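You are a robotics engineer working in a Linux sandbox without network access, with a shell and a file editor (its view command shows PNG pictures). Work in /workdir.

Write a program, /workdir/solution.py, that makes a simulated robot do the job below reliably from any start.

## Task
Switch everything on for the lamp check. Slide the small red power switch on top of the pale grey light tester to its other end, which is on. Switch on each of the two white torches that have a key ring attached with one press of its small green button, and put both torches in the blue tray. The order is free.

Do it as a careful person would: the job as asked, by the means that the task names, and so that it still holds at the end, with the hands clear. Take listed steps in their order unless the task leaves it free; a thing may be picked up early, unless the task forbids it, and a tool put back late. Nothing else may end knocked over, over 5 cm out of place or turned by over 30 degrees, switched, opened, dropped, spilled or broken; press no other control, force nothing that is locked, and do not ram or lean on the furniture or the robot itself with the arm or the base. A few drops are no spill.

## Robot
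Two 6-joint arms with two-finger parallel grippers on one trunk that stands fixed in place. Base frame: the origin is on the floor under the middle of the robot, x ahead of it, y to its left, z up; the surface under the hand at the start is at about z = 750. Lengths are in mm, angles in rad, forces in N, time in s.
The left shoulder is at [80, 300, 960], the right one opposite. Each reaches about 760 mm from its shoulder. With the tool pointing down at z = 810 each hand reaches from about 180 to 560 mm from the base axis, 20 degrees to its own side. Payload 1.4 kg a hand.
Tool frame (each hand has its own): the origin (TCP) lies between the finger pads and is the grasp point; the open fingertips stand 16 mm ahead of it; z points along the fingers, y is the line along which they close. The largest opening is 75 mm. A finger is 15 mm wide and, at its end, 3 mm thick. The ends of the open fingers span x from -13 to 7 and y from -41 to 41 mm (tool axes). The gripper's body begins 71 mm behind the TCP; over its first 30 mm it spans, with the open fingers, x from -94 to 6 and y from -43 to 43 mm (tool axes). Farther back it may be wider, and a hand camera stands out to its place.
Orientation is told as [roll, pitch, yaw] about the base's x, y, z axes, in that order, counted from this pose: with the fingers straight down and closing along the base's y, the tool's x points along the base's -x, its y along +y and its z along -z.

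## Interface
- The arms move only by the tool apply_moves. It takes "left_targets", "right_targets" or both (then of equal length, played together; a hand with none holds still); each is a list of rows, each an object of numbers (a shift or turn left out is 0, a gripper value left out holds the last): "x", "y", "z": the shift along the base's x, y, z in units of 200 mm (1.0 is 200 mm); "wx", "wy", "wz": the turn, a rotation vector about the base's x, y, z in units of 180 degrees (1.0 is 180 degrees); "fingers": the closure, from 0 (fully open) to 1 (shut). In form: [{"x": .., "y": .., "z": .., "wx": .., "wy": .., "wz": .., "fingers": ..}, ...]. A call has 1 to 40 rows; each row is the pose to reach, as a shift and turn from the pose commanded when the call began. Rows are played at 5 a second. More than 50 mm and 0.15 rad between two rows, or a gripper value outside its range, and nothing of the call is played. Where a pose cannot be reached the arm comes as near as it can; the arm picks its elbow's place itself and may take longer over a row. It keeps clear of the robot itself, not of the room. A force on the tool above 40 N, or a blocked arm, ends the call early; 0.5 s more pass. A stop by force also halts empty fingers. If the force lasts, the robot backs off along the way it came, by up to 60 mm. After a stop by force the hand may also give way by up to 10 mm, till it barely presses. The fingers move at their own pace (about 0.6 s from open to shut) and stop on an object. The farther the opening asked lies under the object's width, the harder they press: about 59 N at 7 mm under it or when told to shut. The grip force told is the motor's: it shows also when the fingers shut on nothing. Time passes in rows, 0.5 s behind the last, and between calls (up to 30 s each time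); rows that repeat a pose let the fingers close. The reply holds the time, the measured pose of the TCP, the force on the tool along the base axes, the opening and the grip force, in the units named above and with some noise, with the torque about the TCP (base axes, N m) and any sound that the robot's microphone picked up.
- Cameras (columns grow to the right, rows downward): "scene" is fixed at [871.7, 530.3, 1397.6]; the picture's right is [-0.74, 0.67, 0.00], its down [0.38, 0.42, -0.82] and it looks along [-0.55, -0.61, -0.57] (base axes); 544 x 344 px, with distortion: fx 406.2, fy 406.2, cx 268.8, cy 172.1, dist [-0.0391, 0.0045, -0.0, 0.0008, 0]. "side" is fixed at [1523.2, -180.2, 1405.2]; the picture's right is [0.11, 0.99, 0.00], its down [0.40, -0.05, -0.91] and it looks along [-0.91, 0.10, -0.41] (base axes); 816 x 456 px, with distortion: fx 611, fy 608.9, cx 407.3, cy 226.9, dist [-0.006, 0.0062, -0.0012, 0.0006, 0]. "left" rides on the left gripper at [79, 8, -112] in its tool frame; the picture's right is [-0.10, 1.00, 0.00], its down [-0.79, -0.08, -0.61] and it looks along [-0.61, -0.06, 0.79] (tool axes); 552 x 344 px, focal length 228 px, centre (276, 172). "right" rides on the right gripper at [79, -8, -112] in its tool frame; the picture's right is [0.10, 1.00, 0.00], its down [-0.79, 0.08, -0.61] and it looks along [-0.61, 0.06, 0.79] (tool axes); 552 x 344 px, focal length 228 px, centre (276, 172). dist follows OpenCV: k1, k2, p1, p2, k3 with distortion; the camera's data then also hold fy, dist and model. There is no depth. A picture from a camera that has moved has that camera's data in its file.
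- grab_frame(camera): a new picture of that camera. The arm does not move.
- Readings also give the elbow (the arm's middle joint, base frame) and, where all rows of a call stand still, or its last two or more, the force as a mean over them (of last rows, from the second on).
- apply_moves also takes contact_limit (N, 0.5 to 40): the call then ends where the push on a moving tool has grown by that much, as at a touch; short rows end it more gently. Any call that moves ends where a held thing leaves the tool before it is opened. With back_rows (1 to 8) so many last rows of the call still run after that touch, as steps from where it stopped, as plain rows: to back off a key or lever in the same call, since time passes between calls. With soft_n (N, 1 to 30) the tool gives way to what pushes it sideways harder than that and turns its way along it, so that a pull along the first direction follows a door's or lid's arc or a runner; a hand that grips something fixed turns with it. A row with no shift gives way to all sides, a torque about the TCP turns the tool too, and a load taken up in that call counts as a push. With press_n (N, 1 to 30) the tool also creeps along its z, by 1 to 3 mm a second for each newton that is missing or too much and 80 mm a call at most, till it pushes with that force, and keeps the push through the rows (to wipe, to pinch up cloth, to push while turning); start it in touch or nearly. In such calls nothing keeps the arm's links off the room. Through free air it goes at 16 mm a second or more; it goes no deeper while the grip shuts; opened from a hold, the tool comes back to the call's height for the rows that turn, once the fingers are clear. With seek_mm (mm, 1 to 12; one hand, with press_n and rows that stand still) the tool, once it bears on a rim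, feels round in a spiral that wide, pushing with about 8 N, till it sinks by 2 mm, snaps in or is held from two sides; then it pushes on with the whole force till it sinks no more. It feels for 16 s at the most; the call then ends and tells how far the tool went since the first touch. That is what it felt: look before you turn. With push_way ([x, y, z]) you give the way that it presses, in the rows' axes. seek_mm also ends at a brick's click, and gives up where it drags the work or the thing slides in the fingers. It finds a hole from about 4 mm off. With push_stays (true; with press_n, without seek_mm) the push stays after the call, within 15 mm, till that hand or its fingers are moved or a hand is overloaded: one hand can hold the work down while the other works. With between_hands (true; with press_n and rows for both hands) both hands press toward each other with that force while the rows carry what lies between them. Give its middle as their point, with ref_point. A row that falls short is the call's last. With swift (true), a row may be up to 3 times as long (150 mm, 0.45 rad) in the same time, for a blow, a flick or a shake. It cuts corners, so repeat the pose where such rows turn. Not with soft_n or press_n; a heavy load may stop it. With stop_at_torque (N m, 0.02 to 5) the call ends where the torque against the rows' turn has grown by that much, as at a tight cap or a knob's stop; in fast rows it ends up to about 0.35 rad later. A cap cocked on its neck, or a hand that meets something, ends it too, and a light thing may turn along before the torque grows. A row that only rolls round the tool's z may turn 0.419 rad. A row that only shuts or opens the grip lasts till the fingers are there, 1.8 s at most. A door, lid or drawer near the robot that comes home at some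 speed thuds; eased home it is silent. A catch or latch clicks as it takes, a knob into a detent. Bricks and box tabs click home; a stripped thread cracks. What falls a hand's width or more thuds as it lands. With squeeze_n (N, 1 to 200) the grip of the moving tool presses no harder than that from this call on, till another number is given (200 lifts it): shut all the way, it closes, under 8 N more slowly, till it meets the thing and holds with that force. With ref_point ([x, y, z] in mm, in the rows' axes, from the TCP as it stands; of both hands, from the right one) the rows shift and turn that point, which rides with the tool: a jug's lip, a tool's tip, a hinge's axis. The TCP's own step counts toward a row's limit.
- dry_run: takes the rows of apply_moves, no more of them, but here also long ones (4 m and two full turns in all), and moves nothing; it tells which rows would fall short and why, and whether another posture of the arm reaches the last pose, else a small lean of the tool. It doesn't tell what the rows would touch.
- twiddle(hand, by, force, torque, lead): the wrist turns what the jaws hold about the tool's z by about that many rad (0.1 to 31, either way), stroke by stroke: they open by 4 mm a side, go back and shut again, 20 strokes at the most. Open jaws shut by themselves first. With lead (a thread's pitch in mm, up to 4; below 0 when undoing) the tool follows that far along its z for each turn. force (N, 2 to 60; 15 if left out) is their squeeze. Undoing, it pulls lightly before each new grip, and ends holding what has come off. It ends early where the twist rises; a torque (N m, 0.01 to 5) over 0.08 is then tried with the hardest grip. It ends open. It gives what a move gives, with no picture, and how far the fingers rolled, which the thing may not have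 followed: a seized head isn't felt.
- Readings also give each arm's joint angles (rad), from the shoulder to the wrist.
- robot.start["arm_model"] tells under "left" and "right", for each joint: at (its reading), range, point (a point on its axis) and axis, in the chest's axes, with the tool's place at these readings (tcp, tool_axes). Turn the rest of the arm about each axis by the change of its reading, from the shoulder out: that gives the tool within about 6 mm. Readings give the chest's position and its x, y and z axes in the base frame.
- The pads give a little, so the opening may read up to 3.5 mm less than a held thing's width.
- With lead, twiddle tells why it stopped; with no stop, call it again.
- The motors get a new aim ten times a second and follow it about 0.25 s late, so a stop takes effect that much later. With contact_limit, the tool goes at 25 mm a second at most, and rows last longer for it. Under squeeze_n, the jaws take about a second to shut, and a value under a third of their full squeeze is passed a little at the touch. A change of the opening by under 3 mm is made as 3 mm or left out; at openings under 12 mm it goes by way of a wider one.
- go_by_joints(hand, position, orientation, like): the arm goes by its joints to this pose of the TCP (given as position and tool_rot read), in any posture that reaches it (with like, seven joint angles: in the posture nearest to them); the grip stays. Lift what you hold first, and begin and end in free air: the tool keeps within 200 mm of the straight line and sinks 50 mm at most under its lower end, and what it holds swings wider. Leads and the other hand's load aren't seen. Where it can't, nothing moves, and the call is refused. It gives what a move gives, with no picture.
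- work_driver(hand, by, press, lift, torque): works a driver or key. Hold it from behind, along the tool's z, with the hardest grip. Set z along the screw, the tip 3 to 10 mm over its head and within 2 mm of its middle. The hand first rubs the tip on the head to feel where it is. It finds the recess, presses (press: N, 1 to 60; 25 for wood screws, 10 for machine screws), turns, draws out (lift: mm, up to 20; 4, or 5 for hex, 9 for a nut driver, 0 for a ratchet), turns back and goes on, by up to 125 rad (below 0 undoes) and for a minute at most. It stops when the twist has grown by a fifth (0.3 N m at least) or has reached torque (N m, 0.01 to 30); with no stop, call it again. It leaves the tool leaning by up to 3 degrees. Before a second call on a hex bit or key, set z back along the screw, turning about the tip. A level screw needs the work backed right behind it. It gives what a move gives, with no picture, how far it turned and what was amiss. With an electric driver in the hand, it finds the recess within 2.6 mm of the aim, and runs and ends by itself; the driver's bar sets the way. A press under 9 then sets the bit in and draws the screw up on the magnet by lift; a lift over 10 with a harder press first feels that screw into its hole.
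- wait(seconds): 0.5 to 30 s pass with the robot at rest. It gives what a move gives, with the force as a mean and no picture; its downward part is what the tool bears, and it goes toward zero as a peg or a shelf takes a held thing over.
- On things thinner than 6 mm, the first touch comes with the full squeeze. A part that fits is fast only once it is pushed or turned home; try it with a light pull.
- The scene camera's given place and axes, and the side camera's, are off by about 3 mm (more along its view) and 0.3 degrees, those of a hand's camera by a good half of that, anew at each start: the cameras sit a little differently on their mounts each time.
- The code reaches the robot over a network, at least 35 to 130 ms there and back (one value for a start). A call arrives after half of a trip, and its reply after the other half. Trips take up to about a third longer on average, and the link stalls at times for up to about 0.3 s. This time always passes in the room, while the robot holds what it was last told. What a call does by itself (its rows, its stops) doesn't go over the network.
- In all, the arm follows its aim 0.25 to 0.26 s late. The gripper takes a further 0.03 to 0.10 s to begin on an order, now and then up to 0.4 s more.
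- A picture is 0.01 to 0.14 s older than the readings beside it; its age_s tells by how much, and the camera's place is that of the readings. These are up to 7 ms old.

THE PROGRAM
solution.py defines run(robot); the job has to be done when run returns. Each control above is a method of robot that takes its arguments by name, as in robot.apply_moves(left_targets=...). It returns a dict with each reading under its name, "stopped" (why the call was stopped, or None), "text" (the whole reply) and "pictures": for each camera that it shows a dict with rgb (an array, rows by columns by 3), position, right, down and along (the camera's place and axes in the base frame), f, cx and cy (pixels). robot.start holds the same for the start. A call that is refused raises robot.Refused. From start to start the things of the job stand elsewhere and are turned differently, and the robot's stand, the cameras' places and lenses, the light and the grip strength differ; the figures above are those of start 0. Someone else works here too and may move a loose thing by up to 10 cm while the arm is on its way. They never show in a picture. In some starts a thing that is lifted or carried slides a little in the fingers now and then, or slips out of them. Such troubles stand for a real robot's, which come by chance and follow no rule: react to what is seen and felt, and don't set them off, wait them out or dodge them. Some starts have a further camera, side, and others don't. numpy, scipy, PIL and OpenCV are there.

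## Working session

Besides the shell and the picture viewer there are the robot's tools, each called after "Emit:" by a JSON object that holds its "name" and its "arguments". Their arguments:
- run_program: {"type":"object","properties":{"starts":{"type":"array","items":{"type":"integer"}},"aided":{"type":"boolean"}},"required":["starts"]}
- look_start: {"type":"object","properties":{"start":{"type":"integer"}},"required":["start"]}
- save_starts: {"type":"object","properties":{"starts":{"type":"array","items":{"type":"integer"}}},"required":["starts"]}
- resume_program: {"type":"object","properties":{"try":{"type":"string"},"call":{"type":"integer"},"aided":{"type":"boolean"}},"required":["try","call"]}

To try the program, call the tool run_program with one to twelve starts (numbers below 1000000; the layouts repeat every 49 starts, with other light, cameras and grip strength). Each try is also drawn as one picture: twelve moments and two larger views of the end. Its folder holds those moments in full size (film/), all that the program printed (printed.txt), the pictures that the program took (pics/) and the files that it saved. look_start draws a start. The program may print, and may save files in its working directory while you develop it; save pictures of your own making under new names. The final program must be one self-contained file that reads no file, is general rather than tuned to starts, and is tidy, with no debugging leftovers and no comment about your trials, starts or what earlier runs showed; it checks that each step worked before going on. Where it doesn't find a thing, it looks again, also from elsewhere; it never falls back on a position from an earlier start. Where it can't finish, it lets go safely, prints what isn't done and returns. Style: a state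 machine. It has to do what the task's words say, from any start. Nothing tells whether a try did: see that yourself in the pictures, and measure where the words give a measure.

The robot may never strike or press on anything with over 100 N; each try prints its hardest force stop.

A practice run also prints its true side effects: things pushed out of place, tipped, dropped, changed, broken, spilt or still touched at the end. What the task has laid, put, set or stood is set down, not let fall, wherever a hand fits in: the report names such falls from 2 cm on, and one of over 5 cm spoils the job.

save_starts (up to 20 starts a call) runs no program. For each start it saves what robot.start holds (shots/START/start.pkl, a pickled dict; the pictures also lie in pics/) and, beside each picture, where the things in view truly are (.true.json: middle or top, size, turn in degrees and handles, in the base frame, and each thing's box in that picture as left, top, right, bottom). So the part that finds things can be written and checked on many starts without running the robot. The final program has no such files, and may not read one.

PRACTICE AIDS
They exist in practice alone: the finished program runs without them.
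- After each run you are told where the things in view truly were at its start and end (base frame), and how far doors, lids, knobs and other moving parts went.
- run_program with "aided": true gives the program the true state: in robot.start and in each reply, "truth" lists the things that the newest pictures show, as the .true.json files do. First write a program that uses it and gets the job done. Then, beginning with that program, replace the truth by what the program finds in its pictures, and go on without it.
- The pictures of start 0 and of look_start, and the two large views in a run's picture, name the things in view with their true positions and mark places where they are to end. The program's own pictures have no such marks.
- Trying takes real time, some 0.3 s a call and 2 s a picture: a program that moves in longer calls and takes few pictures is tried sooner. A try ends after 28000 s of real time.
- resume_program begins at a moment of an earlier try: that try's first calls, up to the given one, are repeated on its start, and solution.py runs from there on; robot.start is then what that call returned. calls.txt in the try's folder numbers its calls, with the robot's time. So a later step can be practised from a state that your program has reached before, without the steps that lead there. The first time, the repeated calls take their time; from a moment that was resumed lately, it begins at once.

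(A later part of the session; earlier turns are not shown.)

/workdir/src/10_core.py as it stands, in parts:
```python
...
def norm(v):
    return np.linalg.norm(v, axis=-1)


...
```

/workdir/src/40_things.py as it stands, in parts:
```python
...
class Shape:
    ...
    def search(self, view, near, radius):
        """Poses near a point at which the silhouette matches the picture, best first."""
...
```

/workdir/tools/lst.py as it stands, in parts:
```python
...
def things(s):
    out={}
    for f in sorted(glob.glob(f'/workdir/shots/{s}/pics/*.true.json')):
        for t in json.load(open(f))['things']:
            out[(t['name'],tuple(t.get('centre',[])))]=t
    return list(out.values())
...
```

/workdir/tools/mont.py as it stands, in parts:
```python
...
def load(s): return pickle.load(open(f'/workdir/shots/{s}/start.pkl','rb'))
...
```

```bash
cd /workdir && cat src/40_things.py src/50_terrain.py; cat dev/main.py; cat mk.sh tools/res.sh
```

```text
# ---------------------------------------------------------------- the things and how they look

def paleness(view):
    light = view.rgb.min(2).astype(np.float32)
    uv = view.project(WORK_AREA)
    bench = sample(light, uv)[view.shows(uv)]
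    dark = np.clip(np.percentile(bench, 20), 40, 75) if len(bench) else 55
    return np.clip((np.sqrt(light / dark) - 1.05) / 0.85, 0, 1) * np.clip(1.3 - 1.6 * blueness(view), 0, 1)


def blueness(view):
    r, g, b = np.moveaxis(view.rgb.astype(np.float32), -1, 0)
    return np.clip((b - (r + g) / 2 - 20) / 55, 0, 1)


def redness(view):
    r, g, b = np.moveaxis(view.rgb.astype(np.float32), -1, 0)
    return np.clip((r - np.maximum(g, b) - 10) / 100, 0, 1)


def silhouette(rings_uv, shape):
    mask = np.zeros(shape, np.uint8)
    for pair in zip(rings_uv, rings_uv[1:]):
        cv2.fillConvexPoly(mask, cv2.convexHull((np.vstack(pair) * 16).astype(np.int32)), 1, shift=4)
    return mask


def rectangle(x0, x1, half_width, z, corner=1.0):
    """Eighty points round a level rectangle with rounded corners."""
    points = []
    corners = [(x1 - corner, half_width - corner), (x0 + corner, half_width - corner),
               (x0 + corner, corner - half_width), (x1 - corner, corner - half_width)]
    for i, (a, b) in enumerate(zip(corners, corners[1:] + corners[:1])):
        angles = (i + np.r_[0.33, 0.67, np.ones(18)]) * math.pi / 2
        middles = np.vstack([a, a, np.linspace(a, b, 18)])
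        points.append(np.c_[middles, np.full(20, z)] + corner * heading(angles))
    return np.vstack(points)


class Shape:
    """A solid given by a row of cross-sections, and the colour in which it stands out."""

    def __init__(self, rings, colour, coarse=np.s_[:, ::2]):
        self.rings, self.colour = np.array(rings), colour
        self.coarse = self.rings[coarse]
        self.radius = norm(self.rings[..., :2]).max()
        self.middle = (self.rings[..., 2].min() + self.rings[..., 2].max()) / 2

    def search(self, view, near, radius):
        """Poses near a point at which the silhouette matches the picture, best first."""
        step, half = self.radius / 22, 44
        n = half + math.ceil(radius / step)
        middle = near + self.middle * UP
        grid = plane_grid(near[0] - n * step, near[1] - n * step, 2 * n + 1, 2 * n + 1, step, middle[2])
        uv = view.project(grid)
        image = np.where(view.shows(uv), sample(view.feature(self.colour), uv), 0.4).astype(np.float32)
        ray = middle - view.c
        found = []
        for yaw in np.radians(np.arange(0, 360, 10)):
            rays = Thing(self, near, yaw).place(self.coarse) - view.c
            flat = rays * (ray[2] / np.minimum(rays[..., 2:], -1)) - ray
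            inside = silhouette(flat[..., 1::-1] / step + half, (2 * half + 1,) * 2) > 0
            rim = grow(inside, 4) & ~inside
            template = inside / max(inside.sum(), 1) - rim / max(rim.sum(), 1)
            _, best, _, (j, i) = cv2.minMaxLoc(cv2.matchTemplate(image, template.astype(np.float32), cv2.TM_CCORR))
            found.append((best, Thing(self, grid[i + half, j + half] - self.middle * UP, yaw)))
        return [thing for score, thing in sorted(found, key=lambda item: -item[0]) if score > 0.15]

    def match(self, view, near, radius):
        """The best fitting pose near a point, and the best one facing the other way."""
        found = self.search(view, near, radius)
        reverse = [t for t in found if abs(wrap(t.yaw - found[0].yaw)) > 2 and norm(t.p - found[0].p) < 20]
        return sorted((t.track([view]) for t in found[:1] + reverse[:1]), key=lambda t: -t.fit)


class Thing:
    """A shape at a place on a level surface; `fit` is the share of its outline last confirmed."""

    def __init__(self, shape, p, yaw, fit=0.0):
        self.shape, self.p, self.yaw, self.fit = shape, np.array(p, float), yaw, fit

    def place(self, points):
        return np.asarray(points, float) @ rot_z(self.yaw).T + self.p

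    def local(self, points):
        return (points - self.p) @ rot_z(self.yaw)

    def shifted(self, d):
        return Thing(self.shape, self.p + [d[0], d[1], 0], self.yaw + d[2] / self.shape.radius)

    def outline(self, view):
        """The shape's points that lie on its outline in this view, and the outline's normals."""
        uv = view.project(self.place(self.shape.rings))
        scale = min(4.0, 700 / np.ptp(uv, axis=(0, 1)).max())
        fine = scale * (uv - uv.min((0, 1))) + 12
        mask = silhouette(fine, (int(fine[..., 1].max()) + 12, int(fine[..., 0].max()) + 12))
        u, v = np.moveaxis(fine.round().astype(int), -1, 0)
        on = cv2.distanceTransform(mask, cv2.DIST_L2, 5)[v, u] < 1.5
        dv, du = np.gradient(blur(mask, 5))
        normals = -np.stack([du[v, u], dv[v, u]], -1)[on]
        return self.shape.rings[on], normals / (norm(normals)[:, None] + 1e-9)

    def edges(self, view, search):
        """Outline points with an edge near them, their normals, the edges, and how many were sought."""
        if view.shows(view.project(self.place(self.shape.coarse))).mean() < 0.25:
            return np.zeros((0, 3)), np.zeros((0, 2)), np.zeros((0, 2)), 0
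        points, normals = self.outline(view)
        uv = view.project(self.place(points))
        t = np.arange(-search - 0.75, search + 0.76, 0.25)
        profile = sample(view.feature(self.shape.colour), uv[:, None] + normals[:, None] * t[:, None])
        drop = profile[:, :-6] - profile[:, 6:]
        k = drop.argmax(1)
        edges = uv + normals * t[3:-3][k][:, None]
        visible = view.shows(uv, 3)
        found = visible & view.shows(edges) & (drop.max(1) > 0.06) & (k > 0) & (k < drop.shape[1] - 1)
        return points[found], normals[found], edges[found], max(visible.sum(), 0.6 * len(points))

    def track(self, views, searches=(7, 4, 2)):
        """The pose nearby at which the outline fits the pictures."""
        thing = self
        for search in searches:
            seen = [(view, *thing.edges(view, search)) for view in views]
            if sum(len(item[1]) for item in seen) < 15:
                return Thing(self.shape, self.p, self.yaw)

            def misses(d):
                return np.concatenate([dot(view.project(thing.shifted(d).place(points)) - edges, normals)
                                       for view, points, normals, edges, _ in seen])

            best = least_squares(lambda d: np.r_[misses(d), 0.05 * d], np.zeros(3),
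                                 loss="cauchy", f_scale=search / 4).x
            share = (np.abs(misses(best)) < 1.2).sum() / sum(item[4] for item in seen)
            thing = thing.shifted(best)
        thing.fit = share
        return thing

    def contrast(self, view):
        """How well the silhouette stands out in a view, and how much that view counts."""
        uv = view.project(self.place(self.shape.coarse))
        if view.shows(uv).mean() < 0.3:
            return 0.0, 0.0
        inside = silhouette(uv, view.hidden.shape) > 0
        rim = grow(inside, max(2, round(math.sqrt(inside.sum()) / 8))) & ~inside & ~view.hidden
        image = view.feature(self.shape.colour)
        inside &= ~view.hidden
        if not inside.any() or not rim.any():
            return 0.0, 0.0
        return image[inside].mean() - image[rim].mean(), view.shows(uv).mean() ** 2 / view.pixel_size(self.p)


def torch_shape(side):
    """A torch lying flat, head at +x, with its button on the right (side 1) or on the left (-1)."""
    sections = np.array([  # x, left, right, half height, thickest at
        [-31.5, 3.2, -1.2, 3.7, 0.8], [-30, 8.5, -7.1, 5.5, 0.7], [-27, 12.4, -10.9, 8.1, 0.6],
        [-23, 15.1, -13.7, 10.4, 0.7], [-18, 16.3, -15.5, 12.7, 2.2], [-12, 16.4, -16.4, 14.2, 3.3],
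        [-6, 16.4, -16.3, 14.4, 3.4], [0, 16.0, -15.4, 13.4, 3.3], [4, 15.4, -14.1, 11.1, 3.1],
        [8, 13.0, -12.7, 8.3, 3.1], [11, 12.7, -8.8, 10.7, 2.6], [14, 13.7, -9.8, 11.6, 2.4],
        [18, 14.7, -10.7, 12.5, 2.3], [24, 15.0, -11.0, 13.0, 2.3], [31.5, 15.2, -11.2, 13.2, 2.3]])
    xs, t = np.linspace(-31.5, 31.5, 43), np.linspace(0, 2 * math.pi, 48, endpoint=False)
    left, right, half, thickest = [np.interp(xs, sections[:, 0], column)[:, None] for column in sections.T[1:]]
    y = thickest + np.where(np.cos(t) > 0, left - thickest, thickest - right) * np.cos(t)
    rings = np.stack([xs[:, None] + 0 * y, y, half * np.sin(t)], -1) @ euler("YX", rad(-2.5), rad(-10)).T
    return Shape(rings * [1, side, 1] + TORCH_AXIS * UP, paleness, np.s_[::3, ::3])


WORK_AREA = plane_grid(300, -360, 36, 72, 10, BENCH_Z)
TORCH_AXIS = 12.2
TORCH = {side: torch_shape(side) for side in (1, -1)}
HOUSING_TOP = 62.0
TESTER = Shape([rectangle(-115, 115, 45, 0), rectangle(-115, 115, 45, 8),
                rectangle(39, 113.5, 44, 8), rectangle(39, 113.5, 44, 35), rectangle(39, 113.5, 44, HOUSING_TOP)], paleness)
SLIDER = Shape([rectangle(-4, 4, 5.5, z)[::2] for z in (1.3, 4.8, 8.3)], redness)
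SLIDER_OFF, SLIDER_TRAVEL = np.array([57.0, -29.0, HOUSING_TOP]), 10.0
TRAY_FLOOR = np.array([86.0, 66.0, 4.0])
TRAY = Shape([rectangle(-89, 89, 69, 0, 8), rectangle(-95, 95, 75, 37, 10), rectangle(-98, 98, 78, 40, 12)], blueness)


def ring_evidence(torch, view):
    """How clearly a picture shows a key ring lying at the torch's tail (0 to 1)."""
    x, y = combinations(np.arange(-64, -24, 1.25), np.arange(-32, 32, 1.25))
    centres = np.stack([x, y, np.full_like(x, 1.5)], -1)[np.hypot(x + 31, y) < 32][:, None]
    ways = heading(np.linspace(0, 2 * math.pi, 24, endpoint=False))
    blue = blur(np.sqrt(view.rgb[..., 2].astype(np.float32)), 0.5)
    inner, wire, outer = [view.project(torch.place(centres + r * ways)) for r in (6.5, 11, 15.5)]
    ridge = sample(blue, wire) - np.maximum(sample(blue, inner), sample(blue, outer))
    body = grow(silhouette(view.project(torch.place(torch.shape.coarse)), blue.shape), 1).astype(np.float32)
    seen = view.shows(wire) & (sample(body, wire) + sample(body, outer) < 0.5)
    return ((np.clip(ridge, -1, 1) * seen).sum(1) / np.maximum(seen.sum(1), 17)).max()


def slot_evidence(torch, view):
    """Above 0 if the dark slot, and with it the button, is on the torch's right."""
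    light = view.rgb[..., 1].astype(np.float32)
    right, left = [sample(light, view.project(torch.place(plane_grid(-16, y, 13, 5, 1, 24)))).mean() for y in (-8, 4)]
    return (left - right) / (left + right)


def find(shape, views, most):
    """Poses at which the views together show the shape, each with a `score`, best first."""
    step = shape.radius / 8
    grid = plane_grid(150, -620, round(660 / step), round(1240 / step), step, BENCH_Z + shape.middle)
    total, weight = 0.0, 1e-6
    for view in views:
        uv = view.project(grid)
        share = view.shows(uv) / view.pixel_size(grid)
        total, weight = total + share * sample(view.feature(shape.colour), uv), weight + share
    blobs = blur(total / weight, 2.5) - blur(total / weight, 7)
    reach = np.minimum(*[norm((grid - shoulder(hand))[..., :2]) for hand in SIDE])
    peaks = (blobs == cv2.dilate(blobs, np.ones((7, 7)))) & (blobs > 0.08) & (reach < 750)
    found = []
    for seed in grid[peaks][np.argsort(-blobs[peaks])][:most]:
        around = seed + 0.8 * shape.radius * heading(np.arange(12) * math.pi / 6)
        ranked = sorted(views, key=lambda v: -v.shows(v.project(around)).mean() ** 3 / v.pixel_size(seed))
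        for view in ranked[:3]:
            for thing in shape.match(view, seed - shape.middle * UP, 0.6 * shape.radius):
                contrasts, weights = np.array([thing.contrast(v) for v in views]).T
                thing.score = thing.fit * (contrasts @ weights) / (weights.sum() + 1e-9)
                found.append(thing)
    return sorted(found, key=lambda thing: -thing.score)


def relocate(thing, view, radius=0):
    """The thing's pose in a new picture, sought within a radius if it has moved; None if it is not there.

    A picture taken at a flat angle, or with the thing partly hidden, can only confirm a pose.
    """
    ray = thing.p + thing.shape.middle * UP - view.c
    shown = view.shows(view.project(thing.place(thing.shape.coarse))).mean()
    if not radius and (-ray[2] < 0.55 * norm(ray) or shown < 0.7):
        return thing if shown < 0.5 or thing.contrast(view)[0] > 0.08 else None
    pose = thing.track([view])
    if radius and (pose.fit < 0.7 or pose.contrast(view)[0] < 0.4):
        pose = max([pose] + thing.shape.match(view, thing.p, radius), key=lambda t: t.fit * t.contrast(view)[0])
    return pose if pose.fit > 0.45 and pose.contrast(view)[0] > 0.2 else None


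def find_slider(tester, view):
    """The red slider on a tester and how far it is from its off end, or None."""
    found = SLIDER.search(view, tester.place(SLIDER_OFF + [SLIDER_TRAVEL / 2, 0, 0]), 16)
    slider = found and Thing(SLIDER, found[0].p, tester.yaw).track([view], (3, 2))
    if not slider or slider.contrast(view)[0] < 0.25:
        return None
    slider.yaw, slider.travel = tester.yaw, (tester.local(slider.p) - SLIDER_OFF)[0]
    return slider


def find_tester(views):
    for tester in find(TESTER, views, 4)[:6]:
        tester = tester.track(views, (9, 6, 4, 2))
        if tester.fit > 0.35 and any(find_slider(tester, view) for view in views):
            return tester
    return None


def find_tray(views):
    found = find(TRAY, views, 4)
    return found[0].track(views, (4, 2)) if found and found[0].score > 0.48 else None


def in_tray(torch, tray):
    return tray is not None and (np.abs(tray.local(torch.p)[:2]) < TRAY_FLOOR[:2] - 5).all()


def find_torches(views, tray, known):
    """Up to two torches with a key ring. One in the tray, or near where one was known, may hide its ring."""
    torches = []
    for torch in find(TORCH[1], views, 24):
        if len(torches) == 2 or torch.score < 0.28:
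            break
        if any(norm(torch.p - other.p) < 28 for other in torches):
            continue
        ring = max([ring_evidence(torch, view) for view in views if view.pixel_size(torch.p) < 2.4], default=0)
        expected = any(norm(torch.p - other.pose.p) < 130 for other in known)
        print('      cand', torch.p.round(0), round(math.degrees(wrap(torch.yaw))), round(torch.score, 2), round(ring, 2), expected) #DEV
        if in_tray(torch, tray):
            torch.p[2] += TRAY_FLOOR[2]
            torches.append(torch)
        elif (ring > 0.45 and torch.score + ring > 1.05) or (expected and torch.score > 0.5):
            torches.append(torch)
    return torches


# ---------------------------------------------------------------- what stands in the way

def gripper_points(opening):
    """Points all over the fingers, and a little under the gripper's body and its camera, in the tool frame."""
    front = polyline(np.vstack([FINGER_INNER, [[-55, 1.5, -40], [-97, 2, -58]]]), 6)
    back = polyline(np.vstack([FINGER_OUTER, [[9, 24, -55]]]), 6)
    thickness = np.interp(-front[:, 2], [-15, -8, 9, 38, 55], [3, 5.5, 8, 16, 24])
    edges = np.vstack([front, front + np.outer(thickness, [0, 1, 0]), back, back * [1, 0, 1]])
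    half = max(opening / 2 + 24, 45)
    plate = combinations(np.linspace(-97, 8, 10), np.linspace(-half, half, 10), [-55.0])
    camera = combinations([20, 35, 50, 65, 78, 91, 104], [-22, -11, 0, 11, 22], [-100.0])
    return np.vstack([finger(edges, 1, opening), finger(edges, -1, opening),
                      np.stack(plate, -1), np.stack(camera, -1)])


class Terrain:
    """The height of the bench and of what stands on it, as a map."""

    STEP = 3.0
    GRID = plane_grid(60, -660, 270, 440, STEP, BENCH_Z)

    def __init__(self, heights):
        self.heights = np.array(heights, np.float32)
        self.widened = {}

    def cells(self, points):
        index = (np.asarray(points)[..., :2] - self.GRID[0, 0, :2]) / self.STEP
        return np.clip(index.round().astype(np.int32), 0, np.array(self.heights.shape, np.int32) - 1)

    def set_level(self, points, height=None):
        """Puts the area that the points span at this height; by default a little over the highest of them."""
        height = points[..., 2].max() + 5 if height is None else height
        cells = np.ascontiguousarray(self.cells(points).reshape(-1, 2)[:, ::-1])
        cv2.fillConvexPoly(self.heights, cv2.convexHull(cells), float(height))

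    def at(self, values, points):
        return values[tuple(np.moveaxis(self.cells(points), -1, 0))]

    def clearance(self, p, R, points, margin):
        """For tool poses, the least height of the points over anything within margin of them."""
        if margin not in self.widened:
            size = 2 * round(margin / self.STEP) + 1
            self.widened[margin] = cv2.dilate(self.heights, cv2.getStructuringElement(cv2.MORPH_ELLIPSE, (size, size)))
        placed = p[..., None, :] + points @ np.swapaxes(R, -1, -2)
        return (placed[..., 2] - self.at(self.widened[margin], placed)).min(-1)



class Scene:
    """What a survey found: the things of the job, the loose clutter and the bench's extent."""

    def __init__(self, views, bench, known=()):
        views = [view for view in views if view]
        self.tester, self.tray = find_tester(views), find_tray(views)
        self.torches = [Torch(pose) for pose in find_torches(views, self.tray, known)]
        self.inherit(known)
        grid = Terrain.GRID + 4 * UP
        least = np.full(grid.shape[:2], 2.0)
        for view in views:
            uv = view.project(grid)
            least = np.where(view.shows(uv), np.minimum(least, sample(view.feature(paleness), uv)), least)
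        self.clutter = Terrain(np.where(grow((least > 0.35) & (least < 2), 1), BENCH_Z + 18, BENCH_Z))
        for torch in self.torches:
            self.clutter.set_level(torch.pose.place(rectangle(-34, 34, 18, 0)), BENCH_Z)
        for thing in filter(None, (self.tester, self.tray)):
            self.clutter.set_level(thing.place(thing.shape.rings * 1.03), BENCH_Z)
        ink = (bench.total / (bench.weight + 1e-6))[::2, ::2]
        self.printed = blur(ink * ink, 5) > 0.04 ** 2

    def inherit(self, known):
        """Carries over what was known of each torch from the nearest one of an earlier survey."""
        pairs = sorted(((new, old) for new in self.torches for old in known),
                       key=lambda pair: norm(pair[0].pose.p - pair[1].pose.p))
        while pairs:
            new, old = pairs[0]
            new.lit, new.misses = old.lit, old.misses
            pairs = [pair for pair in pairs if pair[0] is not new and pair[1] is not old]

    def masked(self, view):
        """The view without the pixels that the tester's housing covers."""
        view = copy.copy(view)
        housing = self.tester.place(TESTER.rings[2:]) if self.tester else np.zeros((0, 0, 3))
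        ahead = housing[(housing - view.c) @ view.R[:, 2] > 15]
        if len(ahead) > 2:
            view.hidden = view.hidden | grow(silhouette([view.project(ahead)] * 2, view.hidden.shape), 2)
        return view

    def move_tray(self, tray):
        """Takes in the tray's new pose, with the torches in it, and tells how far its rim has moved."""
        old, self.tray = self.tray, tray
        tray.yaw = old.yaw + wrap(2 * (tray.yaw - old.yaw)) / 2
        for torch in self.torches:
            if in_tray(torch.pose, old):
                torch.pose = Thing(torch.pose.shape, tray.place(old.local(torch.pose.p)),
                                   torch.pose.yaw + tray.yaw - old.yaw)
        return norm(tray.place(TRAY.coarse) - old.place(TRAY.coarse)).max()

    def terrain(self, without=None, clutter=True):
        terrain = Terrain(self.clutter.heights if clutter else Terrain.GRID[..., 2])
        if self.tray:
            terrain.set_level(self.tray.place(TRAY.rings))
            x, y, z = TRAY_FLOOR
            terrain.set_level(self.tray.place(rectangle(2 - x, x - 2, y - 2, 0)), BENCH_Z + z)
        for torch in self.torches:
            if torch is not without:
                terrain.set_level(torch.pose.place(torch.pose.shape.coarse))
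        if self.tester and without is not self.tester:
            terrain.set_level(self.tester.place(TESTER.rings[:2]), BENCH_Z + 18)
            terrain.set_level(self.tester.place(TESTER.rings[2:]))
            terrain.set_level(self.tester.place(SLIDER.rings + SLIDER_OFF))
        return terrain

    def stations(self, torch):
        """Spots (x, y, z, yaw) on the free bench where a torch may be laid, and the room round each."""
        terrain = self.terrain(without=torch)
        free = self.printed & (terrain.heights <= BENCH_Z)
        room = Terrain.STEP * cv2.distanceTransform(free.astype(np.uint8), cv2.DIST_L2, 5)
        spots = np.stack(combinations(np.arange(250, 600, 25), np.arange(-300, 301, 25), [BENCH_Z], SPOT_YAWS), -1)
        room = terrain.at(room, spots)
        return spots[room > 42], room[room > 42]

    def slots(self):
        """Spots in the two halves of the tray, and how far each leaves the ring from the walls."""
        x, y, z, yaw = combinations([-46, -36, 36, 46], [-22, 0, 22], [TRAY_FLOOR[2]], SPOT_YAWS)
        middles = np.stack([x, y, z], -1)
        room = (TRAY_FLOOR - np.abs(middles - 50 * heading(yaw)))[:, :2].min(1)
        return np.c_[self.tray.place(middles), yaw + self.tray.yaw], room


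class Torch:
    def __init__(self, pose):
        self.pose, self.side, self.lit, self.misses = pose, 1, False, 0

    def turn_over(self):
        self.side = -self.side
        self.pose = Thing(TORCH[self.side], self.pose.p, self.pose.yaw)

    def spot(self):
        return np.r_[self.pose.p, self.pose.yaw]


SPOT_YAWS = np.radians(np.arange(0, 360, 15))



import pickle,sys,traceback
np.set_printoptions(suppress=True,linewidth=170,legacy='1.25')
class Logged:
    def __init__(s,r): s.r=r; s.start=r.start; s.Refused=r.Refused; s.log=[('start',{},r.start)]; s.notes=[]
    def note(s,n,vs): s.notes.append((n,len(s.log)-1,[{k:x for k,x in v.__dict__.items() if k!='features'} for v in vs]))
    def __getattr__(s,n):
        def f(**k):
            o=getattr(s.r,n)(**k); s.log.append((n,k,o))
            x=[l for l in o.get('text','').split('\n') if not l.startswith(('time','left_','right_','chest','taken','left joints allow','right joints allow'))]
            if x: print('   >>',len(s.log)-1,n,x)
            return o
        return f
_look=Arm.look
def look(self):
    v=_look(self); self.robot.note(self.hand,[v]); self.robot.notes[-1][2][0].update(opening=self.opening(),tool=self.pose(),mount=self.mount.c); return v
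Arm.look=look
def run(robot):
    r=Logged(robot); so=sys.stdout; sys.stdout=open('dbg.txt','w')
    try:
        Job(r).run()
    except Exception:
        traceback.print_exc(file=sys.stdout); traceback.print_exc(file=so,limit=-2)
    finally:
        sys.stdout.close(); sys.stdout=so
        pickle.dump(r.notes,open('notes.pkl','wb'))
        pickle.dump([(n,k,{a:b for a,b in o.items() if a!='pictures'}) for n,k,o in r.log],open('log.pkl','wb'))
        print(*[l.strip()[:150] for l in open('dbg.txt') if l.startswith(('Trouble','Not done','Done'))],sep='\n')
#!/bin/sh
# dev build: sources with their #DEV lines, plus logging
cat /workdir/src/*.py /workdir/dev/main.py > /workdir/solution.py && python -c "exec(open('/workdir/solution.py').read())"
#!/bin/sh
# condensed logs of a batch
for d in /workdir/runs/$1_start*; do echo "== $d"; grep -E "$2" $d/dbg.txt | cut -c1-170; done
```

```bash
cd /workdir && cat runs/018_start9/dbg.txt | cut -c1-260 | grep -n -B14 -A14 'Trouble' | head -80
```

```text
110-[239] carry
111-   to [400.  75. 750.] 15 0.23
112-   gauge [0. 0. 0.] 0.0 0.0 True 152
113-[249] set_down
114-   lowered [ 0.5 -0.9  1.2] 31.2
115-   sight [403.1  75.5 750. ] 16.0 fit 0.88 contrast 0.53 ring 0.92 slot 0.31 glow 0.93 True 164
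116-[263] choose
117-   plan press left [ 8.  0. -0.] ease 0.3
118-   sight [402.2  75.4 750. ] 15.9 fit 1.0 contrast 0.73 ring 0.92 slot 0.39 glow 1.04 True 167
119-[269] press
120-   sight [402.1  75.5 750. ] 16.1 fit 0.97 contrast 0.79 ring 0.94 slot 0.48 glow 1.11 True 172
121-   sight [402.   75.4 750. ] 16.1 fit 0.93 contrast 0.65 ring 0.82 slot 0.48 glow 1.17 True 179
122-   miss [ 1.5 -1.1  0.5] [ 0.1  0.1 -0. ]
123-   >> 180 apply_moves ['heard: click', 'stopped in row 4 (left hand): the held thing left the tool; the commanded pose is now the measured one']
124:Trouble: the left arm was stopped: stopped in row 4 (left hand): the held thing left the tool; the commanded pose is now the measured one
125-[286] recover
126-[289] survey
127-      cand [402.  73. 750.] 14 0.71 1.0 True
128-      cand [456. -82. 750.] 103 0.59 0.45 True
129-    [(array([540.3, 302.8, 750. ]), -2.4), (array([492.4, -78.5, 750. ]), -169.2), (array([401.9,  73. , 750. ]), 14.1), (array([455.6, -81.7, 754. ]), 102.8)] [False, True]
130-[314] choose
131-   plan press right [ 8.  0. 15.] ease 0.3
132-   sight [401.6  74.  750. ] 13.3 fit 0.95 contrast 0.69 ring 1.0 slot 0.34 glow 1.01 True 199
133-[327] press
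134-   sight [401.5  73.9 750. ] 13.2 fit 0.94 contrast 0.58 ring 0.96 slot 0.37 glow 1.29 True 203
135-   sight [401.5  74.  750. ] 13.4 fit 0.78 contrast 0.49 ring 0.98 slot 0.32 glow 2.8 True 210
136-   miss [-1.8 -0.5  0.9] [-0.3  0.5 -0.1]
137-[342] choose
138-   plan pick right [-0.  0. 10.] ease 0.3
```

```bash
cd /workdir && python - <<'E'
import re,glob
# glow before/after each press over recent batches
for d in sorted(glob.glob('runs/01[5-8]_start*')):
    try: L=open(d+'/dbg.txt').read().split('\n')
    except: continue
    out=[]
    for i,l in enumerate(L):
        if l.startswith('   pressed'):
            b=[x for x in L[max(0,i-8):i] if 'glow' in x][-1:]
            a=[x for x in L[i:i+5] if 'glow' in x][:1]
            g=lambda x: float(re.search(r'glow ([\d.]+)',x[0]).group(1)) if x else None
            ck=any('click' in x for x in L[i-2:i+3])
            out.append((g(b),g(a),l.split()[1],'C' if ck else '-'))
    print(d[5:],out)
E
```

```text
015_start8 [(1.14, 2.76, '29.3', 'C'), (1.24, 2.7, '29.5', 'C')]
016_start0 [(1.54, 2.82, '28.8', 'C'), (1.36, 2.88, '28.8', 'C')]
016_start11 [(1.57, 2.91, '29.8', '-')]
016_start2 [(1.28, 2.91, '28.7', 'C'), (1.38, 2.86, '28.7', 'C')]
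016_start7 [(1.26, 2.67, '28.2', 'C'), (1.25, 2.73, '28.8', 'C')]
017_start1 [(1.05, 2.17, '29.4', '-'), (1.4, 2.7, '28.8', 'C')]
017_start11 [(1.56, 2.88, '29.0', 'C'), (1.2, 2.6, '29.0', 'C')]
017_start14 [(1.14, 2.53, '28.7', 'C'), (1.53, 2.99, '28.8', 'C')]
017_start17 [(1.52, 2.94, '29.0', 'C')]
017_start21 [(1.31, 3.15, '29.6', '-'), (1.18, 2.82, '29.2', 'C')]
017_start27 [(1.35, 2.69, '29.5', 'C'), (1.27, 2.81, '29.1', 'C')]
017_start3 [(1.46, 2.77, '29.1', 'C'), (1.29, 2.85, '29.1', 'C')]
017_start4 [(1.48, 3.18, '28.8', 'C'), (1.24, 2.79, '29.0', 'C')]
018_start10 [(1.46, 2.79, '28.9', 'C'), (1.28, 2.83, '28.8', 'C')]
018_start12 [(1.36, 3.25, '29.2', 'C'), (1.26, 2.87, '28.9', 'C')]
018_start13 [(1.27, 2.91, '28.6', 'C'), (1.47, 3.05, '28.9', 'C')]
018_start15 [(1.25, 1.24, '29.9', '-'), (1.26, 2.82, '29.0', 'C'), (1.08, 2.62, '29.3', 'C')]
018_start16 [(1.2, 2.68, '28.8', 'C'), (1.53, 2.97, '29.7', '-')]
018_start17 [(1.54, 2.99, '29.0', 'C'), (1.54, 2.94, '29.3', 'C')]
018_start18 [(1.54, 2.9, '29.0', 'C'), (1.47, 2.75, '28.9', 'C')]
018_start19 [(1.37, 2.73, '29.1', 'C'), (1.39, 2.89, '28.9', 'C')]
018_start20 [(1.26, 2.78, '28.6', 'C'), (1.31, 3.03, '28.8', 'C')]
018_start5 [(1.3, 3.24, '29.8', '-'), (1.48, 2.75, '28.8', 'C')]
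018_start6 [(1.16, 2.58, '28.2', 'C'), (1.37, 2.64, '29.0', 'C')]
018_start9 [(1.51, 2.83, '29.2', 'C')]
```

```bash
cd /workdir && python - <<'E'
import pickle
L=pickle.load(open('runs/018_start9/log.pkl','rb'))
for i in (178,180,181):
    n,k,o=L[i]; print(i,n,{a:(b if not isinstance(b,list) else (len(b),b[-1])) for a,b in k.items()}); print('\n'.join(l for l in o['text'].split('\n') if not l.startswith(('right','chest'))))
E
python - <<'E'
import re,glob
rows=[]
for d in sorted(glob.glob('/workdir/runs/01[6-8]_start*')):
    L=open(d+'/dbg.txt').read().split('\n')
    plan=None;miss=None
    for l in L:
        if 'plan pick' in l: plan=l.split('[')[1].split(']')[0].split()
        if l.startswith('   miss'): miss=l.split('[')[1].split(']')[0].split()
        if l.startswith('   gripped'): rows.append((abs(float(plan[1])),plan,miss,l.split()[1],d[14:]))
for r in sorted(rows,key=lambda r:r[0]):
    if r[0]>0: print(r[1:])
print([r[3] for r in rows if r[0]==0])
E
```

```text
178 apply_moves {'left_targets': (2, {'x': -0.015090898697922057, 'y': -0.0019281280182158157, 'z': -0.029280020909137647, 'wx': 0.002602350733843177, 'wy': 0.004424863627282905, 'wz': -0.00038146647132260227})}
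time: 283.4
left_position: [409.7, 74.6, 773.7]
left_tool_rot: [-0.009, -0.024, 0.377]
left_ft_force: [-0.7, 0.4, -0.6]
left_ft_torque: [-0.02, -0.03, -0.03]
left_width: 48.0
left_finger_force: 0.1
left_joint angles: [0.496, 0.841, 0.0, 1.471, 0.808, 1.583, 0.874]
left_elbow: [249.9, 196.8, 1135.9]
left joints allow a turn about the tool's z of: [2.967, -1.047]
180 apply_moves {'left_targets': (8, {'x': 0.0, 'y': 0.0, 'z': 0.0, 'wx': 0.0, 'wy': 0.0, 'wz': 0.0, 'fingers': 0.6293333333333333}), 'squeeze_n': 6}
time: 286.4
left_position: [409.7, 74.6, 773.9]
left_tool_rot: [-0.009, -0.023, 0.378]
left_ft_force: [-0.8, 0.4, -1.2]
left_mean force: [0.26, -0.12, 0.0]
left_ft_torque: [-0.03, -0.03, -0.03]
left_width: 27.6
left_finger_force: 52.8
left_joint angles: [0.496, 0.84, 0.0, 1.471, 0.81, 1.583, 0.876]
left_elbow: [249.9, 196.8, 1135.9]
left joints allow a turn about the tool's z of: [2.967, -1.047]
heard: click
stopped in row 4 (left hand): the held thing left the tool; the commanded pose is now the measured one
181 apply_moves {'left_targets': (3, {'x': 0.0, 'y': 0.0, 'z': 0.0, 'wx': 0.0, 'wy': 0.0, 'wz': 0.0, 'fingers': 0.33333333333333337}), 'squeeze_n': 200}
time: 287.8
left_position: [409.9, 74.7, 773.7]
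left_tool_rot: [-0.009, -0.024, 0.381]
left_ft_force: [0.2, -0.5, 0.2]
left_mean force: [0.07, -0.2, -0.1]
left_ft_torque: [0.0, -0.03, -0.01]
left_width: 49.6
left_finger_force: 0.1
left_joint angles: [0.496, 0.841, 0.0, 1.471, 0.808, 1.583, 0.876]
left_elbow: [251.0, 196.9, 1136.0]
left joints allow a turn about the tool's z of: [2.967, -1.047]
(['180.', '10.', '38.'], ['0.2', '-0.4', '-0.'], '30.9', '017_start14')
(['-0.', '10.', '27.'], ['0.3', '-0.5', '-0.2'], '30.6', '018_start16')
(['0.', '-10.', '33.'], ['-0.4', '-0.7', '0.6'], '30.7', '018_start18')
(['180.', '10.', '20.'], ['1.3', '1.5', '-0.8'], '30.7', '018_start6')
(['-0.', '18.', '38.'], ['-2.6', '-1.2', '0.8'], '29.0', '016_start11')
(['-0.', '18.', '38.'], ['1.8', '-1.7', '1.'], '29.0', '017_start11')
(['-0.', '-18.', '38.'], ['0.', '-0.2', '0.7'], '29.2', '017_start21')
(['-0.', '18.', '10.'], ['-1.', '-0.8', '-0.1'], '29.0', '017_start4')
(['180.', '-25.', '27.'], ['0.5', '1.2', '1.6'], '27.8', '016_start2')
(['0.', '25.', '38.'], ['-1.4', '-0.2', '0.9'], '27.8', '016_start7')
(['180.', '-25.', '10.'], ['0.6', '0.7', '0.8'], '27.5', '018_start15')
(['-0.', '25.', '-0.'], ['0.7', '-0.5', '1.8'], '15.9', '018_start17')
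(['-0.', '25.', '-0.'], ['2.5', '-0.3', '1.7'], '26.7', '018_start17')
['30.9', '31.2', '31.2', '31.2', '31.0', '31.0', '31.0', '31.0', '31.0', '31.0', '30.7', '31.0', '31.0', '31.4', '31.0', '31.0', '31.0', '30.9', '31.0', '31.0', '31.1', '31.0', '31.1', '31.0', '31.0', '30.8', '31.2', '31.1', '30.9', '31.1', '31.0', '31.4', '31.0', '31.0', '31.0', '30.8', '31.1', '31.1', '31.0', '31.0', '31.2', '30.8', '31.2', '31.2', '31.2', '31.0', '31.0', '31.0', '31.0', '31.1', '31.3', '31.1', '31.0', '31.0', '31.0', '31.1', '31.0', '30.9', '30.9', '31.2', '30.9', '31.0', '31.0', '31.0', '31.0', '30.8', '31.0', '31.0', '31.0', '31.0', '31.0', '31.0', '31.2', '31.2']
```

```bash
cd /workdir && ls runs/018_start9 && cat tools/lst.py && python tools/lst.py | head -8 && for d in runs/01[678]_start*; do echo "$d $(grep -m1 -E '^    \[\(array' $d/dbg.txt | sed 's/array//g; s/, 750. *//g')"; done
```

```text
calls.txt
dbg.txt
film
film.png
log.pkl
notes.pkl
pics
printed.txt
solution.py
import json,glob,pickle,sys
import numpy as np
def things(s):
    out={}
    for f in sorted(glob.glob(f'/workdir/shots/{s}/pics/*.true.json')):
        for t in json.load(open(f))['things']:
            out[(t['name'],tuple(t.get('centre',[])))]=t
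    return list(out.values())
if __name__=='__main__':
  for s in range(30):
    d=pickle.load(open(f'/workdir/shots/{s}/start.pkl','rb'))
    print(s,list(d['pictures']), 'scene',d['pictures']['scene']['position'],d['pictures']['scene']['rgb'].shape, 'side',d['pictures']['side']['position'] if 'side' in d['pictures'] else None, d['left_position'],d['right_position'],d['chest position'])
    for t in things(s):
        if t['name'] in('torch','blue parts tray','light tester','tester power slider'):
            print('    ',t['name'],t['centre'],t.get('yaw'),t.get('tilt'),t.get('size'),t.get('axis'),t.get('now'),t.get('shut_open'),t.get('foot_top_z'))
0 ['scene', 'right', 'left', 'side'] scene [ 871.7  530.3 1397.6] (344, 544, 3) side [1523.2 -180.2 1405.2] [397.4, 298.3, 884.7] [397.1, -300.8, 883.9] [-0.1, 0.1, 959.9]
     tester power slider [547.0, 221.0, 817.0] None None None [1.0, 0.0, 0.0] 0.0 [0.0, 10.0] None
     torch [423.0, 75.0, 762.0] 155.0 100 [63.0, 26.0, 32.0] None None None [745.0, 779.0]
     blue parts tray [383.0, -273.0, 770.0] 144.0 0 [150.0, 190.0, 40.0] None None None [750.0, 790.0]
     torch [645.0, 36.0, 762.0] -44.0 100 [63.0, 26.0, 32.0] None None None [745.0, 779.0]
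     light tester [490.0, 250.0, 781.0] -90.0 0 [90.0, 230.0, 62.0] None None None [750.0, 812.0]
1 ['scene', 'right', 'left', 'side'] scene [1252.6  -31.9 1717. ] (344, 544, 3) side [1015.7 -366.6 1278.4] [397.3, 299.0, 885.5] [398.4, -300.5, 884.7] [0.1, -0.1, 960.1]
     tester power slider [497.0, 271.0, 817.0] None None None [1.0, 0.0, 0.0] 0.0 [0.0, 10.0] None
runs/016_start0     [(([489.2, 251.1]), -0.8), (([ 382.1, -272. ,  750. ]), -125.7), (([422.7,  76.5]), 153.9), (([644.6,  37.3]), -43.5)] [False, False]
runs/016_start11     [(([539.2, 199.8]), -0.2), (([ 478.7, -299.5,  750. ]), 28.7), (([626.8, 108.8]), -0.5), (([529.5,  46.6]), -134.3)] [False, False]
runs/016_start2     [(([490. , 198.6]), -0.3), (([ 497. , -299.8,  750. ]), 0.0), (([ 650.2, -105.1,  750. ]), -110.2), (([509.7,  -7.2]), -67.1)] [False, False]
runs/016_start7     [(([539.5, 250.7]), -0.8), (([ 562.7, -257.4,  750. ]), 5.5), (([507.7,  76.9]), 166.2), (([637.8, -42.6]), -59.9)] [False, False]
runs/017_start1     [(([440. , 301.7]), -1.3), (([359.5, -96.3]), -30.1), (([507.6,  -9.9]), 125.6), (([373.9, 215.6]), 57.9)] [False, False]
runs/017_start11     [(([539.4, 199.7]), -0.2), (([ 478.7, -299.6,  750. ]), 28.7), (([626.1, 109.4]), -0.6), (([530.1,  46.6]), -134.5)] [False, False]
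runs/017_start14     [(([541.7, 251.7]), -0.7), (([ 544.2, -306.9,  750. ]), 45.3), (([ 521.4, -124.6,  750. ]), -143.1), (([604.5, -19.8]), 131.8)] [False, False]
runs/017_start17     [(([490.2, 250.3]), -0.9), (([ 426.4, -325.8,  750. ]), 127.5), (([459.3,  49.5]), -164.7), (([598.4, 149. ]), -67.0)] [False, False]
runs/017_start21     [(([537.7, 300.6]), -1.1), (([417.5, -96.6]), 80.2), (([508.1, 105.1]), -78.4), (([646.7, 215.4]), 64.0)] [False, False]
runs/017_start27     [(([308.9, 243.1]), 43.0), (([ 586.4, -217.3,  750. ]), 21.4), (([337.2,  80.2]), -146.4), (([432.5, 201.8]), 59.8)] [False, False]
runs/017_start3     [(([488.5, 301.4]), -1.5), (([ 497.3, -247.7,  750. ]), -168.0), (([464.4,  29.6]), -133.4), (([588.1,  15.4]), -129.9)] [False, False]
runs/017_start4     [(([439.1, 248.7]), -0.0), (([ 329.3, -146.9,  750. ]), 15.5), (([539.5,  92. ]), 13.5), (([412.3, 173.5]), -18.9)] [False, False]
runs/018_start10     [(([489.1, 198.7]), -0.2), (([ 372.8, -344.1,  750. ]), -6.9), (([ 367.9, -117.7,  750. ]), 165.6), (([594.6, -58.8]), 167.5)] [False, False]
runs/018_start12     [(([439.7, 250.7]), -1.3), (([ 437.3, -306.4,  750. ]), 124.0), (([337.2,  23.3]), 60.9), (([ 473.8, -108.8,  750. ]), -172.0)] [False, False]
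runs/018_start13     [(([439.7, 250.7]), -0.7), (([ 443. , -291.2,  750. ]), 73.9), (([389. , -22.4]), -17.1), (([548.1, -59.8]), 74.1)] [False, False]
runs/018_start15     [(([440.5, 248.8]), 0.1), (([ 368.5, -316.1,  750. ]), -91.0), (([466.9, 132.2]), -50.1), (([458.9, -54.5]), 22.7)] [False, False]
runs/018_start16     [(([491. , 251.1]), -1.0), (([ 402.7, -192.3,  750. ]), 52.3), (([ 595.4, -140.4,  750. ]), -172.8), (([530.7,   4.2]), -89.6)] [False, False]
runs/018_start17     [(([490. , 250.6]), -1.2), (([ 426.4, -325.8,  750. ]), 127.4), (([459.3,  49.5]), -164.7), (([598.4, 149. ]), -67.1)] [False, False]
runs/018_start18     [(([539., 201.]), 0.0), (([ 433.2, -260.1,  750. ]), -119.2), (([525.1,  92.8]), 156.1), (([597.1, -44. ]), 52.1)] [False, False]
runs/018_start19     [(([490. , 200.4]), -0.8), (([ 454.3, -297.6,  750. ]), 29.8), (([360. , -31.2]), 99.2), (([595.6, -88.4]), 28.9)] [False, False]
runs/018_start20     [(([490.1, 250.6]), -0.8), (([ 376.4, -264.2,  750. ]), -166.7), (([417.3, -43.1]), 13.2), (([596.4,  45. ]), 4.0)] [False, False]
runs/018_start5     [(([488.1, 199.3]), -0.3), (([ 455.5, -326.7,  750. ]), -66.8), (([375.9, -88.1]), 141.2), (([541.1,  24.2]), 167.4)] [False, False]
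runs/018_start6     [(([541.5, 302.5]), -1.7), (([ 559.4, -133.9,  750. ]), 150.0), (([459.2, 137.5]), 94.7), (([606.5, 153.3]), 113.8)] [False, False]
runs/018_start9     [(([539.9, 302.9]), -2.5), (([486.8, -79.5]), 10.8), (([663.1, 129.5]), 9.0), (([471.4, 119.6]), -134.8)] [False, False]Traceback (most recent call last):
  File "/workdir/tools/lst.py", line 12, in <module>
    print(s,list(d['pictures']), 'scene',d['pictures']['scene']['position'],d['pictures']['scene']['rgb'].shape, 'side',d['pictures']['side']['position'] if 'side' in d['pictures'] else None, d['left_position'],d['right_position'],d['chest position'])
    ~~~~~^^^^^^^^^^^^^^^^^^^^^^^^^^^^^^^^^^^^^^^^^^^^^^^^^^^^^^^^^^^^^^^^^^^^^^^^^^^^^^^^^^^^^^^^^^^^^^^^^^^^^^^^^^^^^^^^^^^^^^^^^^^^^^^^^^^^^^^^^^^^^^^^^^^^^^^^^^^^^^^^^^^^^^^^^^^^^^^^^^^^^^^^^^^^^^^^^^^^^^^^^^^^^^^^^^^^^^^^^^^^^^^^^^^^^^^^^^^^^^^^^^
BrokenPipeError: [Errno 32] Broken pipe
```

```bash
cd /workdir && python - <<'E'
import sys,glob,re
sys.path.insert(0,'tools')
from lst import things
import numpy as np
for d in sorted(glob.glob('runs/01[678]_start*')):
    s=int(d.split('start')[1])
    l=[x for x in open(d+'/dbg.txt') if x.startswith('    [(array')][0]
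    P=[np.array([float(v) for v in m.split(',')])[:2] for m in re.findall(r'array\(\[(.*?)\]\)',l)]
    T=[np.array(t['centre'][:2]) for t in things(s) if t['name'] in('torch','blue parts tray','light tester')]
    print(d[5:],[round(min(np.linalg.norm(p-t) for t in T)) for p in P], end=' | ')
E
echo; cat runs/018_start9/printed.txt; tail -5 runs/018_start9/calls.txt | cut -c1-200
```

```text
016_start0 [1, 1, 2, 1] | 016_start11 [1, 1, 1, 2] | 016_start2 [1, 1, 2, 0] | 016_start7 [1, 0, 1, 1] | 017_start1 [2, 2, 1, 1] | 017_start11 [1, 0, 2, 2] | 017_start14 [2, 0, 1, 1] | 017_start17 [0, 1, 1, 1] | 017_start21 [2, 1, 1, 2] | 017_start27 [4, 2, 0, 1] | 017_start3 [2, 1, 2, 1] | 017_start4 [2, 0, 1, 1] | 018_start10 [2, 1, 2, 1] | 018_start12 [1, 1, 1, 1] | 018_start13 [1, 1, 1, 1] | 018_start15 [1, 1, 1, 1] | 018_start16 [1, 0, 1, 2] | 018_start17 [1, 1, 1, 1] | 018_start18 [1, 1, 1, 1] | 018_start19 [0, 1, 0, 1] | 018_start20 [1, 1, 1, 0] | 018_start5 [2, 1, 0, 1] | 018_start6 [3, 1, 2, 1] | 018_start9 [3, 1, 1, 2] | 
Trouble: the left arm was stopped: stopped in row 4 (left hand): the held thing left the tool; the commanded pose is now the measured one
Done.
253 406.1 s apply_moves
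254 406.2 s grab_frame
255 410.0 s apply_moves
256 410.1 s grab_frame
257 410.2 s grab_frame
```

```bash
cd /workdir && for r in 018_start6 018_start9 017_start21 016_start7; do echo == $r; grep -E '^    \[\(array|   tray|   to |lowered|plan pick|   gauge' runs/$r/dbg.txt | sed 's/array//g' | cut -c1-150; done
```

```text
== 018_start6
    [(([541.5, 302.5, 750. ]), -1.7), (([ 559.4, -133.9,  750. ]), 150.0), (([459.2, 137.5, 750. ]), 94.7), (([606.5, 153.3, 750. ]), 113.8)] [False, 
   plan pick left [180.   0.  10.] ease 0.3
   gauge [0.1 0.1 0. ] -0.1 0.96 True 61
   to [400.   0. 750.] 45 0.26
   gauge [-0.3 -0.1  0. ] 0.8 0.96 True 64
   lowered [0.2 0.4 2.7] 31.0
   plan pick right [-0.  0. 10.] ease 0.3
   gauge [0.4 1.4 0. ] -1.2 0.92 True 114
   to [ 528.2 -115.9  754. ] 60 0.95
   gauge [-0.4 -0.4  0. ] 0.2 0.94 True 116
   tray (([ 560.8, -132.9,  750. ]), 150.0, 0.81, (0.88266045, 0.6297947014448337))
   lowered [-0.9  1.6  1. ] 31.0
   plan pick left [180.  10.  20.] ease 0.3
   gauge [0.2 0.9 0. ] -0.1 0.95 True 143
   to [400.   0. 750.] 90 0.24
   gauge [-0.9 -0.1  0. ] 0.7 0.71 True 146
   lowered [0.6 0.8 0.8] 30.7
   plan pick right [-0.  0. 20.] ease 0.3
   gauge [0. 0. 0.] 0.0 0.97 True 189
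   to [ 592.  -150.9  754. ] -30 0.95
   gauge [1.  0.2 0. ] -0.8 0.88 True 192
   tray (([ 567.9, -138.7,  750. ]), 150.0, 0.69, (0.7173738, 0.3002647443776672))
   to [ 599.1 -156.7  754. ] -30 0.95
   gauge [-0.1 -0.1  0. ] 0.3 0.91 True 194
   tray (([ 568.1, -138.5,  750. ]), 150.1, 0.69, (0.7501194, 0.34323762010468456))
   lowered [2.3 2.  2.6] 31.0
    [(([541.4, 302.6, 750. ]), -1.6), (([ 567.4, -138.2,  750. ]), 150.3), (([ 533. , -119.2,  754. ]), 51.5), (([ 604. , -152.6,  754. ]), -30.1)] [T
== 018_start9
    [(([539.9, 302.9, 750. ]), -2.5), (([486.8, -79.5, 750. ]), 10.8), (([663.1, 129.5, 750. ]), 9.0), (([471.4, 119.6, 750. ]), -134.8)] [False, Fals
   plan pick left [180.   0.  27.] ease 0.3
   gauge [0. 0. 0.] 0.0 0.97 True 120
   to [451.5 -86.3 754. ] 101 0.95
   gauge [-1.   0.7  0. ] -1.8 0.62 True 123
   tray (([487.1, -79.7, 750. ]), 10.9, 0.94, (0.897244, 0.5144169829995356))
   lowered [-0.4  1.1  1. ] 31.0
   plan pick left [-0.  0. 38.] ease 0.3
   gauge [0. 0. 0.] 0.0 0.94 True 149
   to [400.  75. 750.] 15 0.23
   gauge [0. 0. 0.] 0.0 0.0 True 152
   lowered [ 0.5 -0.9  1.2] 31.2
    [(([540.3, 302.8, 750. ]), -2.4), (([492.4, -78.5, 750. ]), -169.2), (([401.9,  73. , 750. ]), 14.1), (([455.6, -81.7, 754. ]), 102.8)] [False, Tr
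   plan pick right [-0.  0. 10.] ease 0.3
   gauge [ 0.1 -0.3  0. ] 0.0 0.8 True 228
   to [527.7 -71.7 754. ] 26 0.94
   gauge [-0.1 -0.2  0. ] 0.1 0.94 True 230
   tray (([493. , -77.5, 750. ]), 10.3, 0.61, (0.795932, 0.30000645609350074))
   lowered [1.3 2.2 3.9] 31.2
    [(([540.1, 302.5, 750. ]), -2.1), (([492.3, -78.3, 750. ]), -169.3), (([532. , -69.4, 754. ]), 28.7), (([455.4, -81.8, 754. ]), 103.1)] [True, Tru
== 017_start21
    [(([537.7, 300.6, 750. ]), -1.1), (([417.5, -96.6, 750. ]), 80.2), (([508.1, 105.1, 750. ]), -78.4), (([646.7, 215.4, 750. ]), 64.0)] [False, Fals
   plan pick left [-0.  0. 20.] ease 0.3
   gauge [ 0.1 -0.4  0. ] 0.7 0.81 True 68
   to [ 411.4 -132.   754. ] -55 0.95
   gauge [0. 0. 0.] 0.0 0.0 True 70
   tray (([417.8, -95.8, 750. ]), 80.4, 0.79, (0.72333163, 0.3798267260948777))
   lowered [-0.6  2.6  1.4] 30.8
   plan pick left [ -0. -18.  38.] ease 0.3
   gauge [0. 0. 0.] 0.0 0.9 True 98
   to [400. 150. 750.] 45 0.24
   gauge [0. 0. 0.] 0.0 0.0 True 101
   lowered [-1.3 -0.3 -0.1] 29.2
   plan pick right [-0.  0. 27.] ease 0.3
   gauge [0. 0. 0.] 0.0 0.99 True 142
   to [445.5 -64.  754. ] 35 0.95
   gauge [0. 0. 0.] 0.0 0.0 True 144
   tray (([420.7, -95. , 750. ]), 80.1, 0.81, (0.7978568, 0.5359356856404608))
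   lowered [-0.7  0.6  0.5] 31.2
    [(([537.5, 300.6, 750. ]), -1.2), (([420.4, -95.4, 750. ]), 80.2), (([ 414.7, -127.6,  754. ]), -55.9), (([447.8, -61. , 754. ]), 35.4)] [True, Tr
== 016_start7
    [(([539.5, 250.7, 750. ]), -0.8), (([ 562.7, -257.4,  750. ]), 5.5), (([507.7,  76.9, 750. ]), 166.2), (([637.8, -42.6, 750. ]), -59.9)] [False, F
   plan pick left [180.   0.  10.] ease 0.3
   gauge [0.  0.5 0. ] -0.8 0.89 True 61
   to [425.   0. 750.] 45 0.27
   gauge [ 0.2 -0.1  0. ] 0.7 0.99 True 66
   plan pick right [-0.  0. 20.] ease 0.3
   gauge [1.  0.4 0. ] -1.4 0.66 True 109
   to [ 600.7 -275.8  754. ] -39 0.95
   gauge [-2.4  0.1  0. ] 0.8 0.85 True 113
   tray (([ 562.7, -257.1,  750. ]), 5.5, 0.85, (0.9340858, 0.4965488032899091))
    [(([552.1, 247.5, 750. ]), 0.3), (([ 559. , -263.9,  750. ]), 5.4), (([ 596.8, -280.7,  754. ]), -41.8), (([639.7, -41.2, 750. ]), -54.7)] [True, 
   plan pick left [ 0. 25. 38.] ease 0.26
   gauge [0.7 4.5 0. ] -0.4 0.68 True 155
   to [ 475. -100.  750.] -75 0.25
   gauge [-0.9  0.1  0. ] -0.3 0.72 True 159
   plan pick right [180.   0.  20.] ease 0.3
   gauge [0.1 1.  0. ] -0.6 0.94 True 202
   to [ 523.2 -267.3  754. ] 155 0.95
   gauge [-0.2 -0.4  0. ] 1.2 0.74 True 207
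   tray (([ 562.2, -263.3,  750. ]), 5.2, 0.8, (0.82907724, 0.5008627242269635))
    [(([552.1, 247.5, 750. ]), 0.3), (([ 559. , -263.9,  750. ]), 5.3), (([ 596.5, -280.7,  754. ]), -41.8), (([ 528.7, -266.8,  754. ]), 155.0)] [Tru
```

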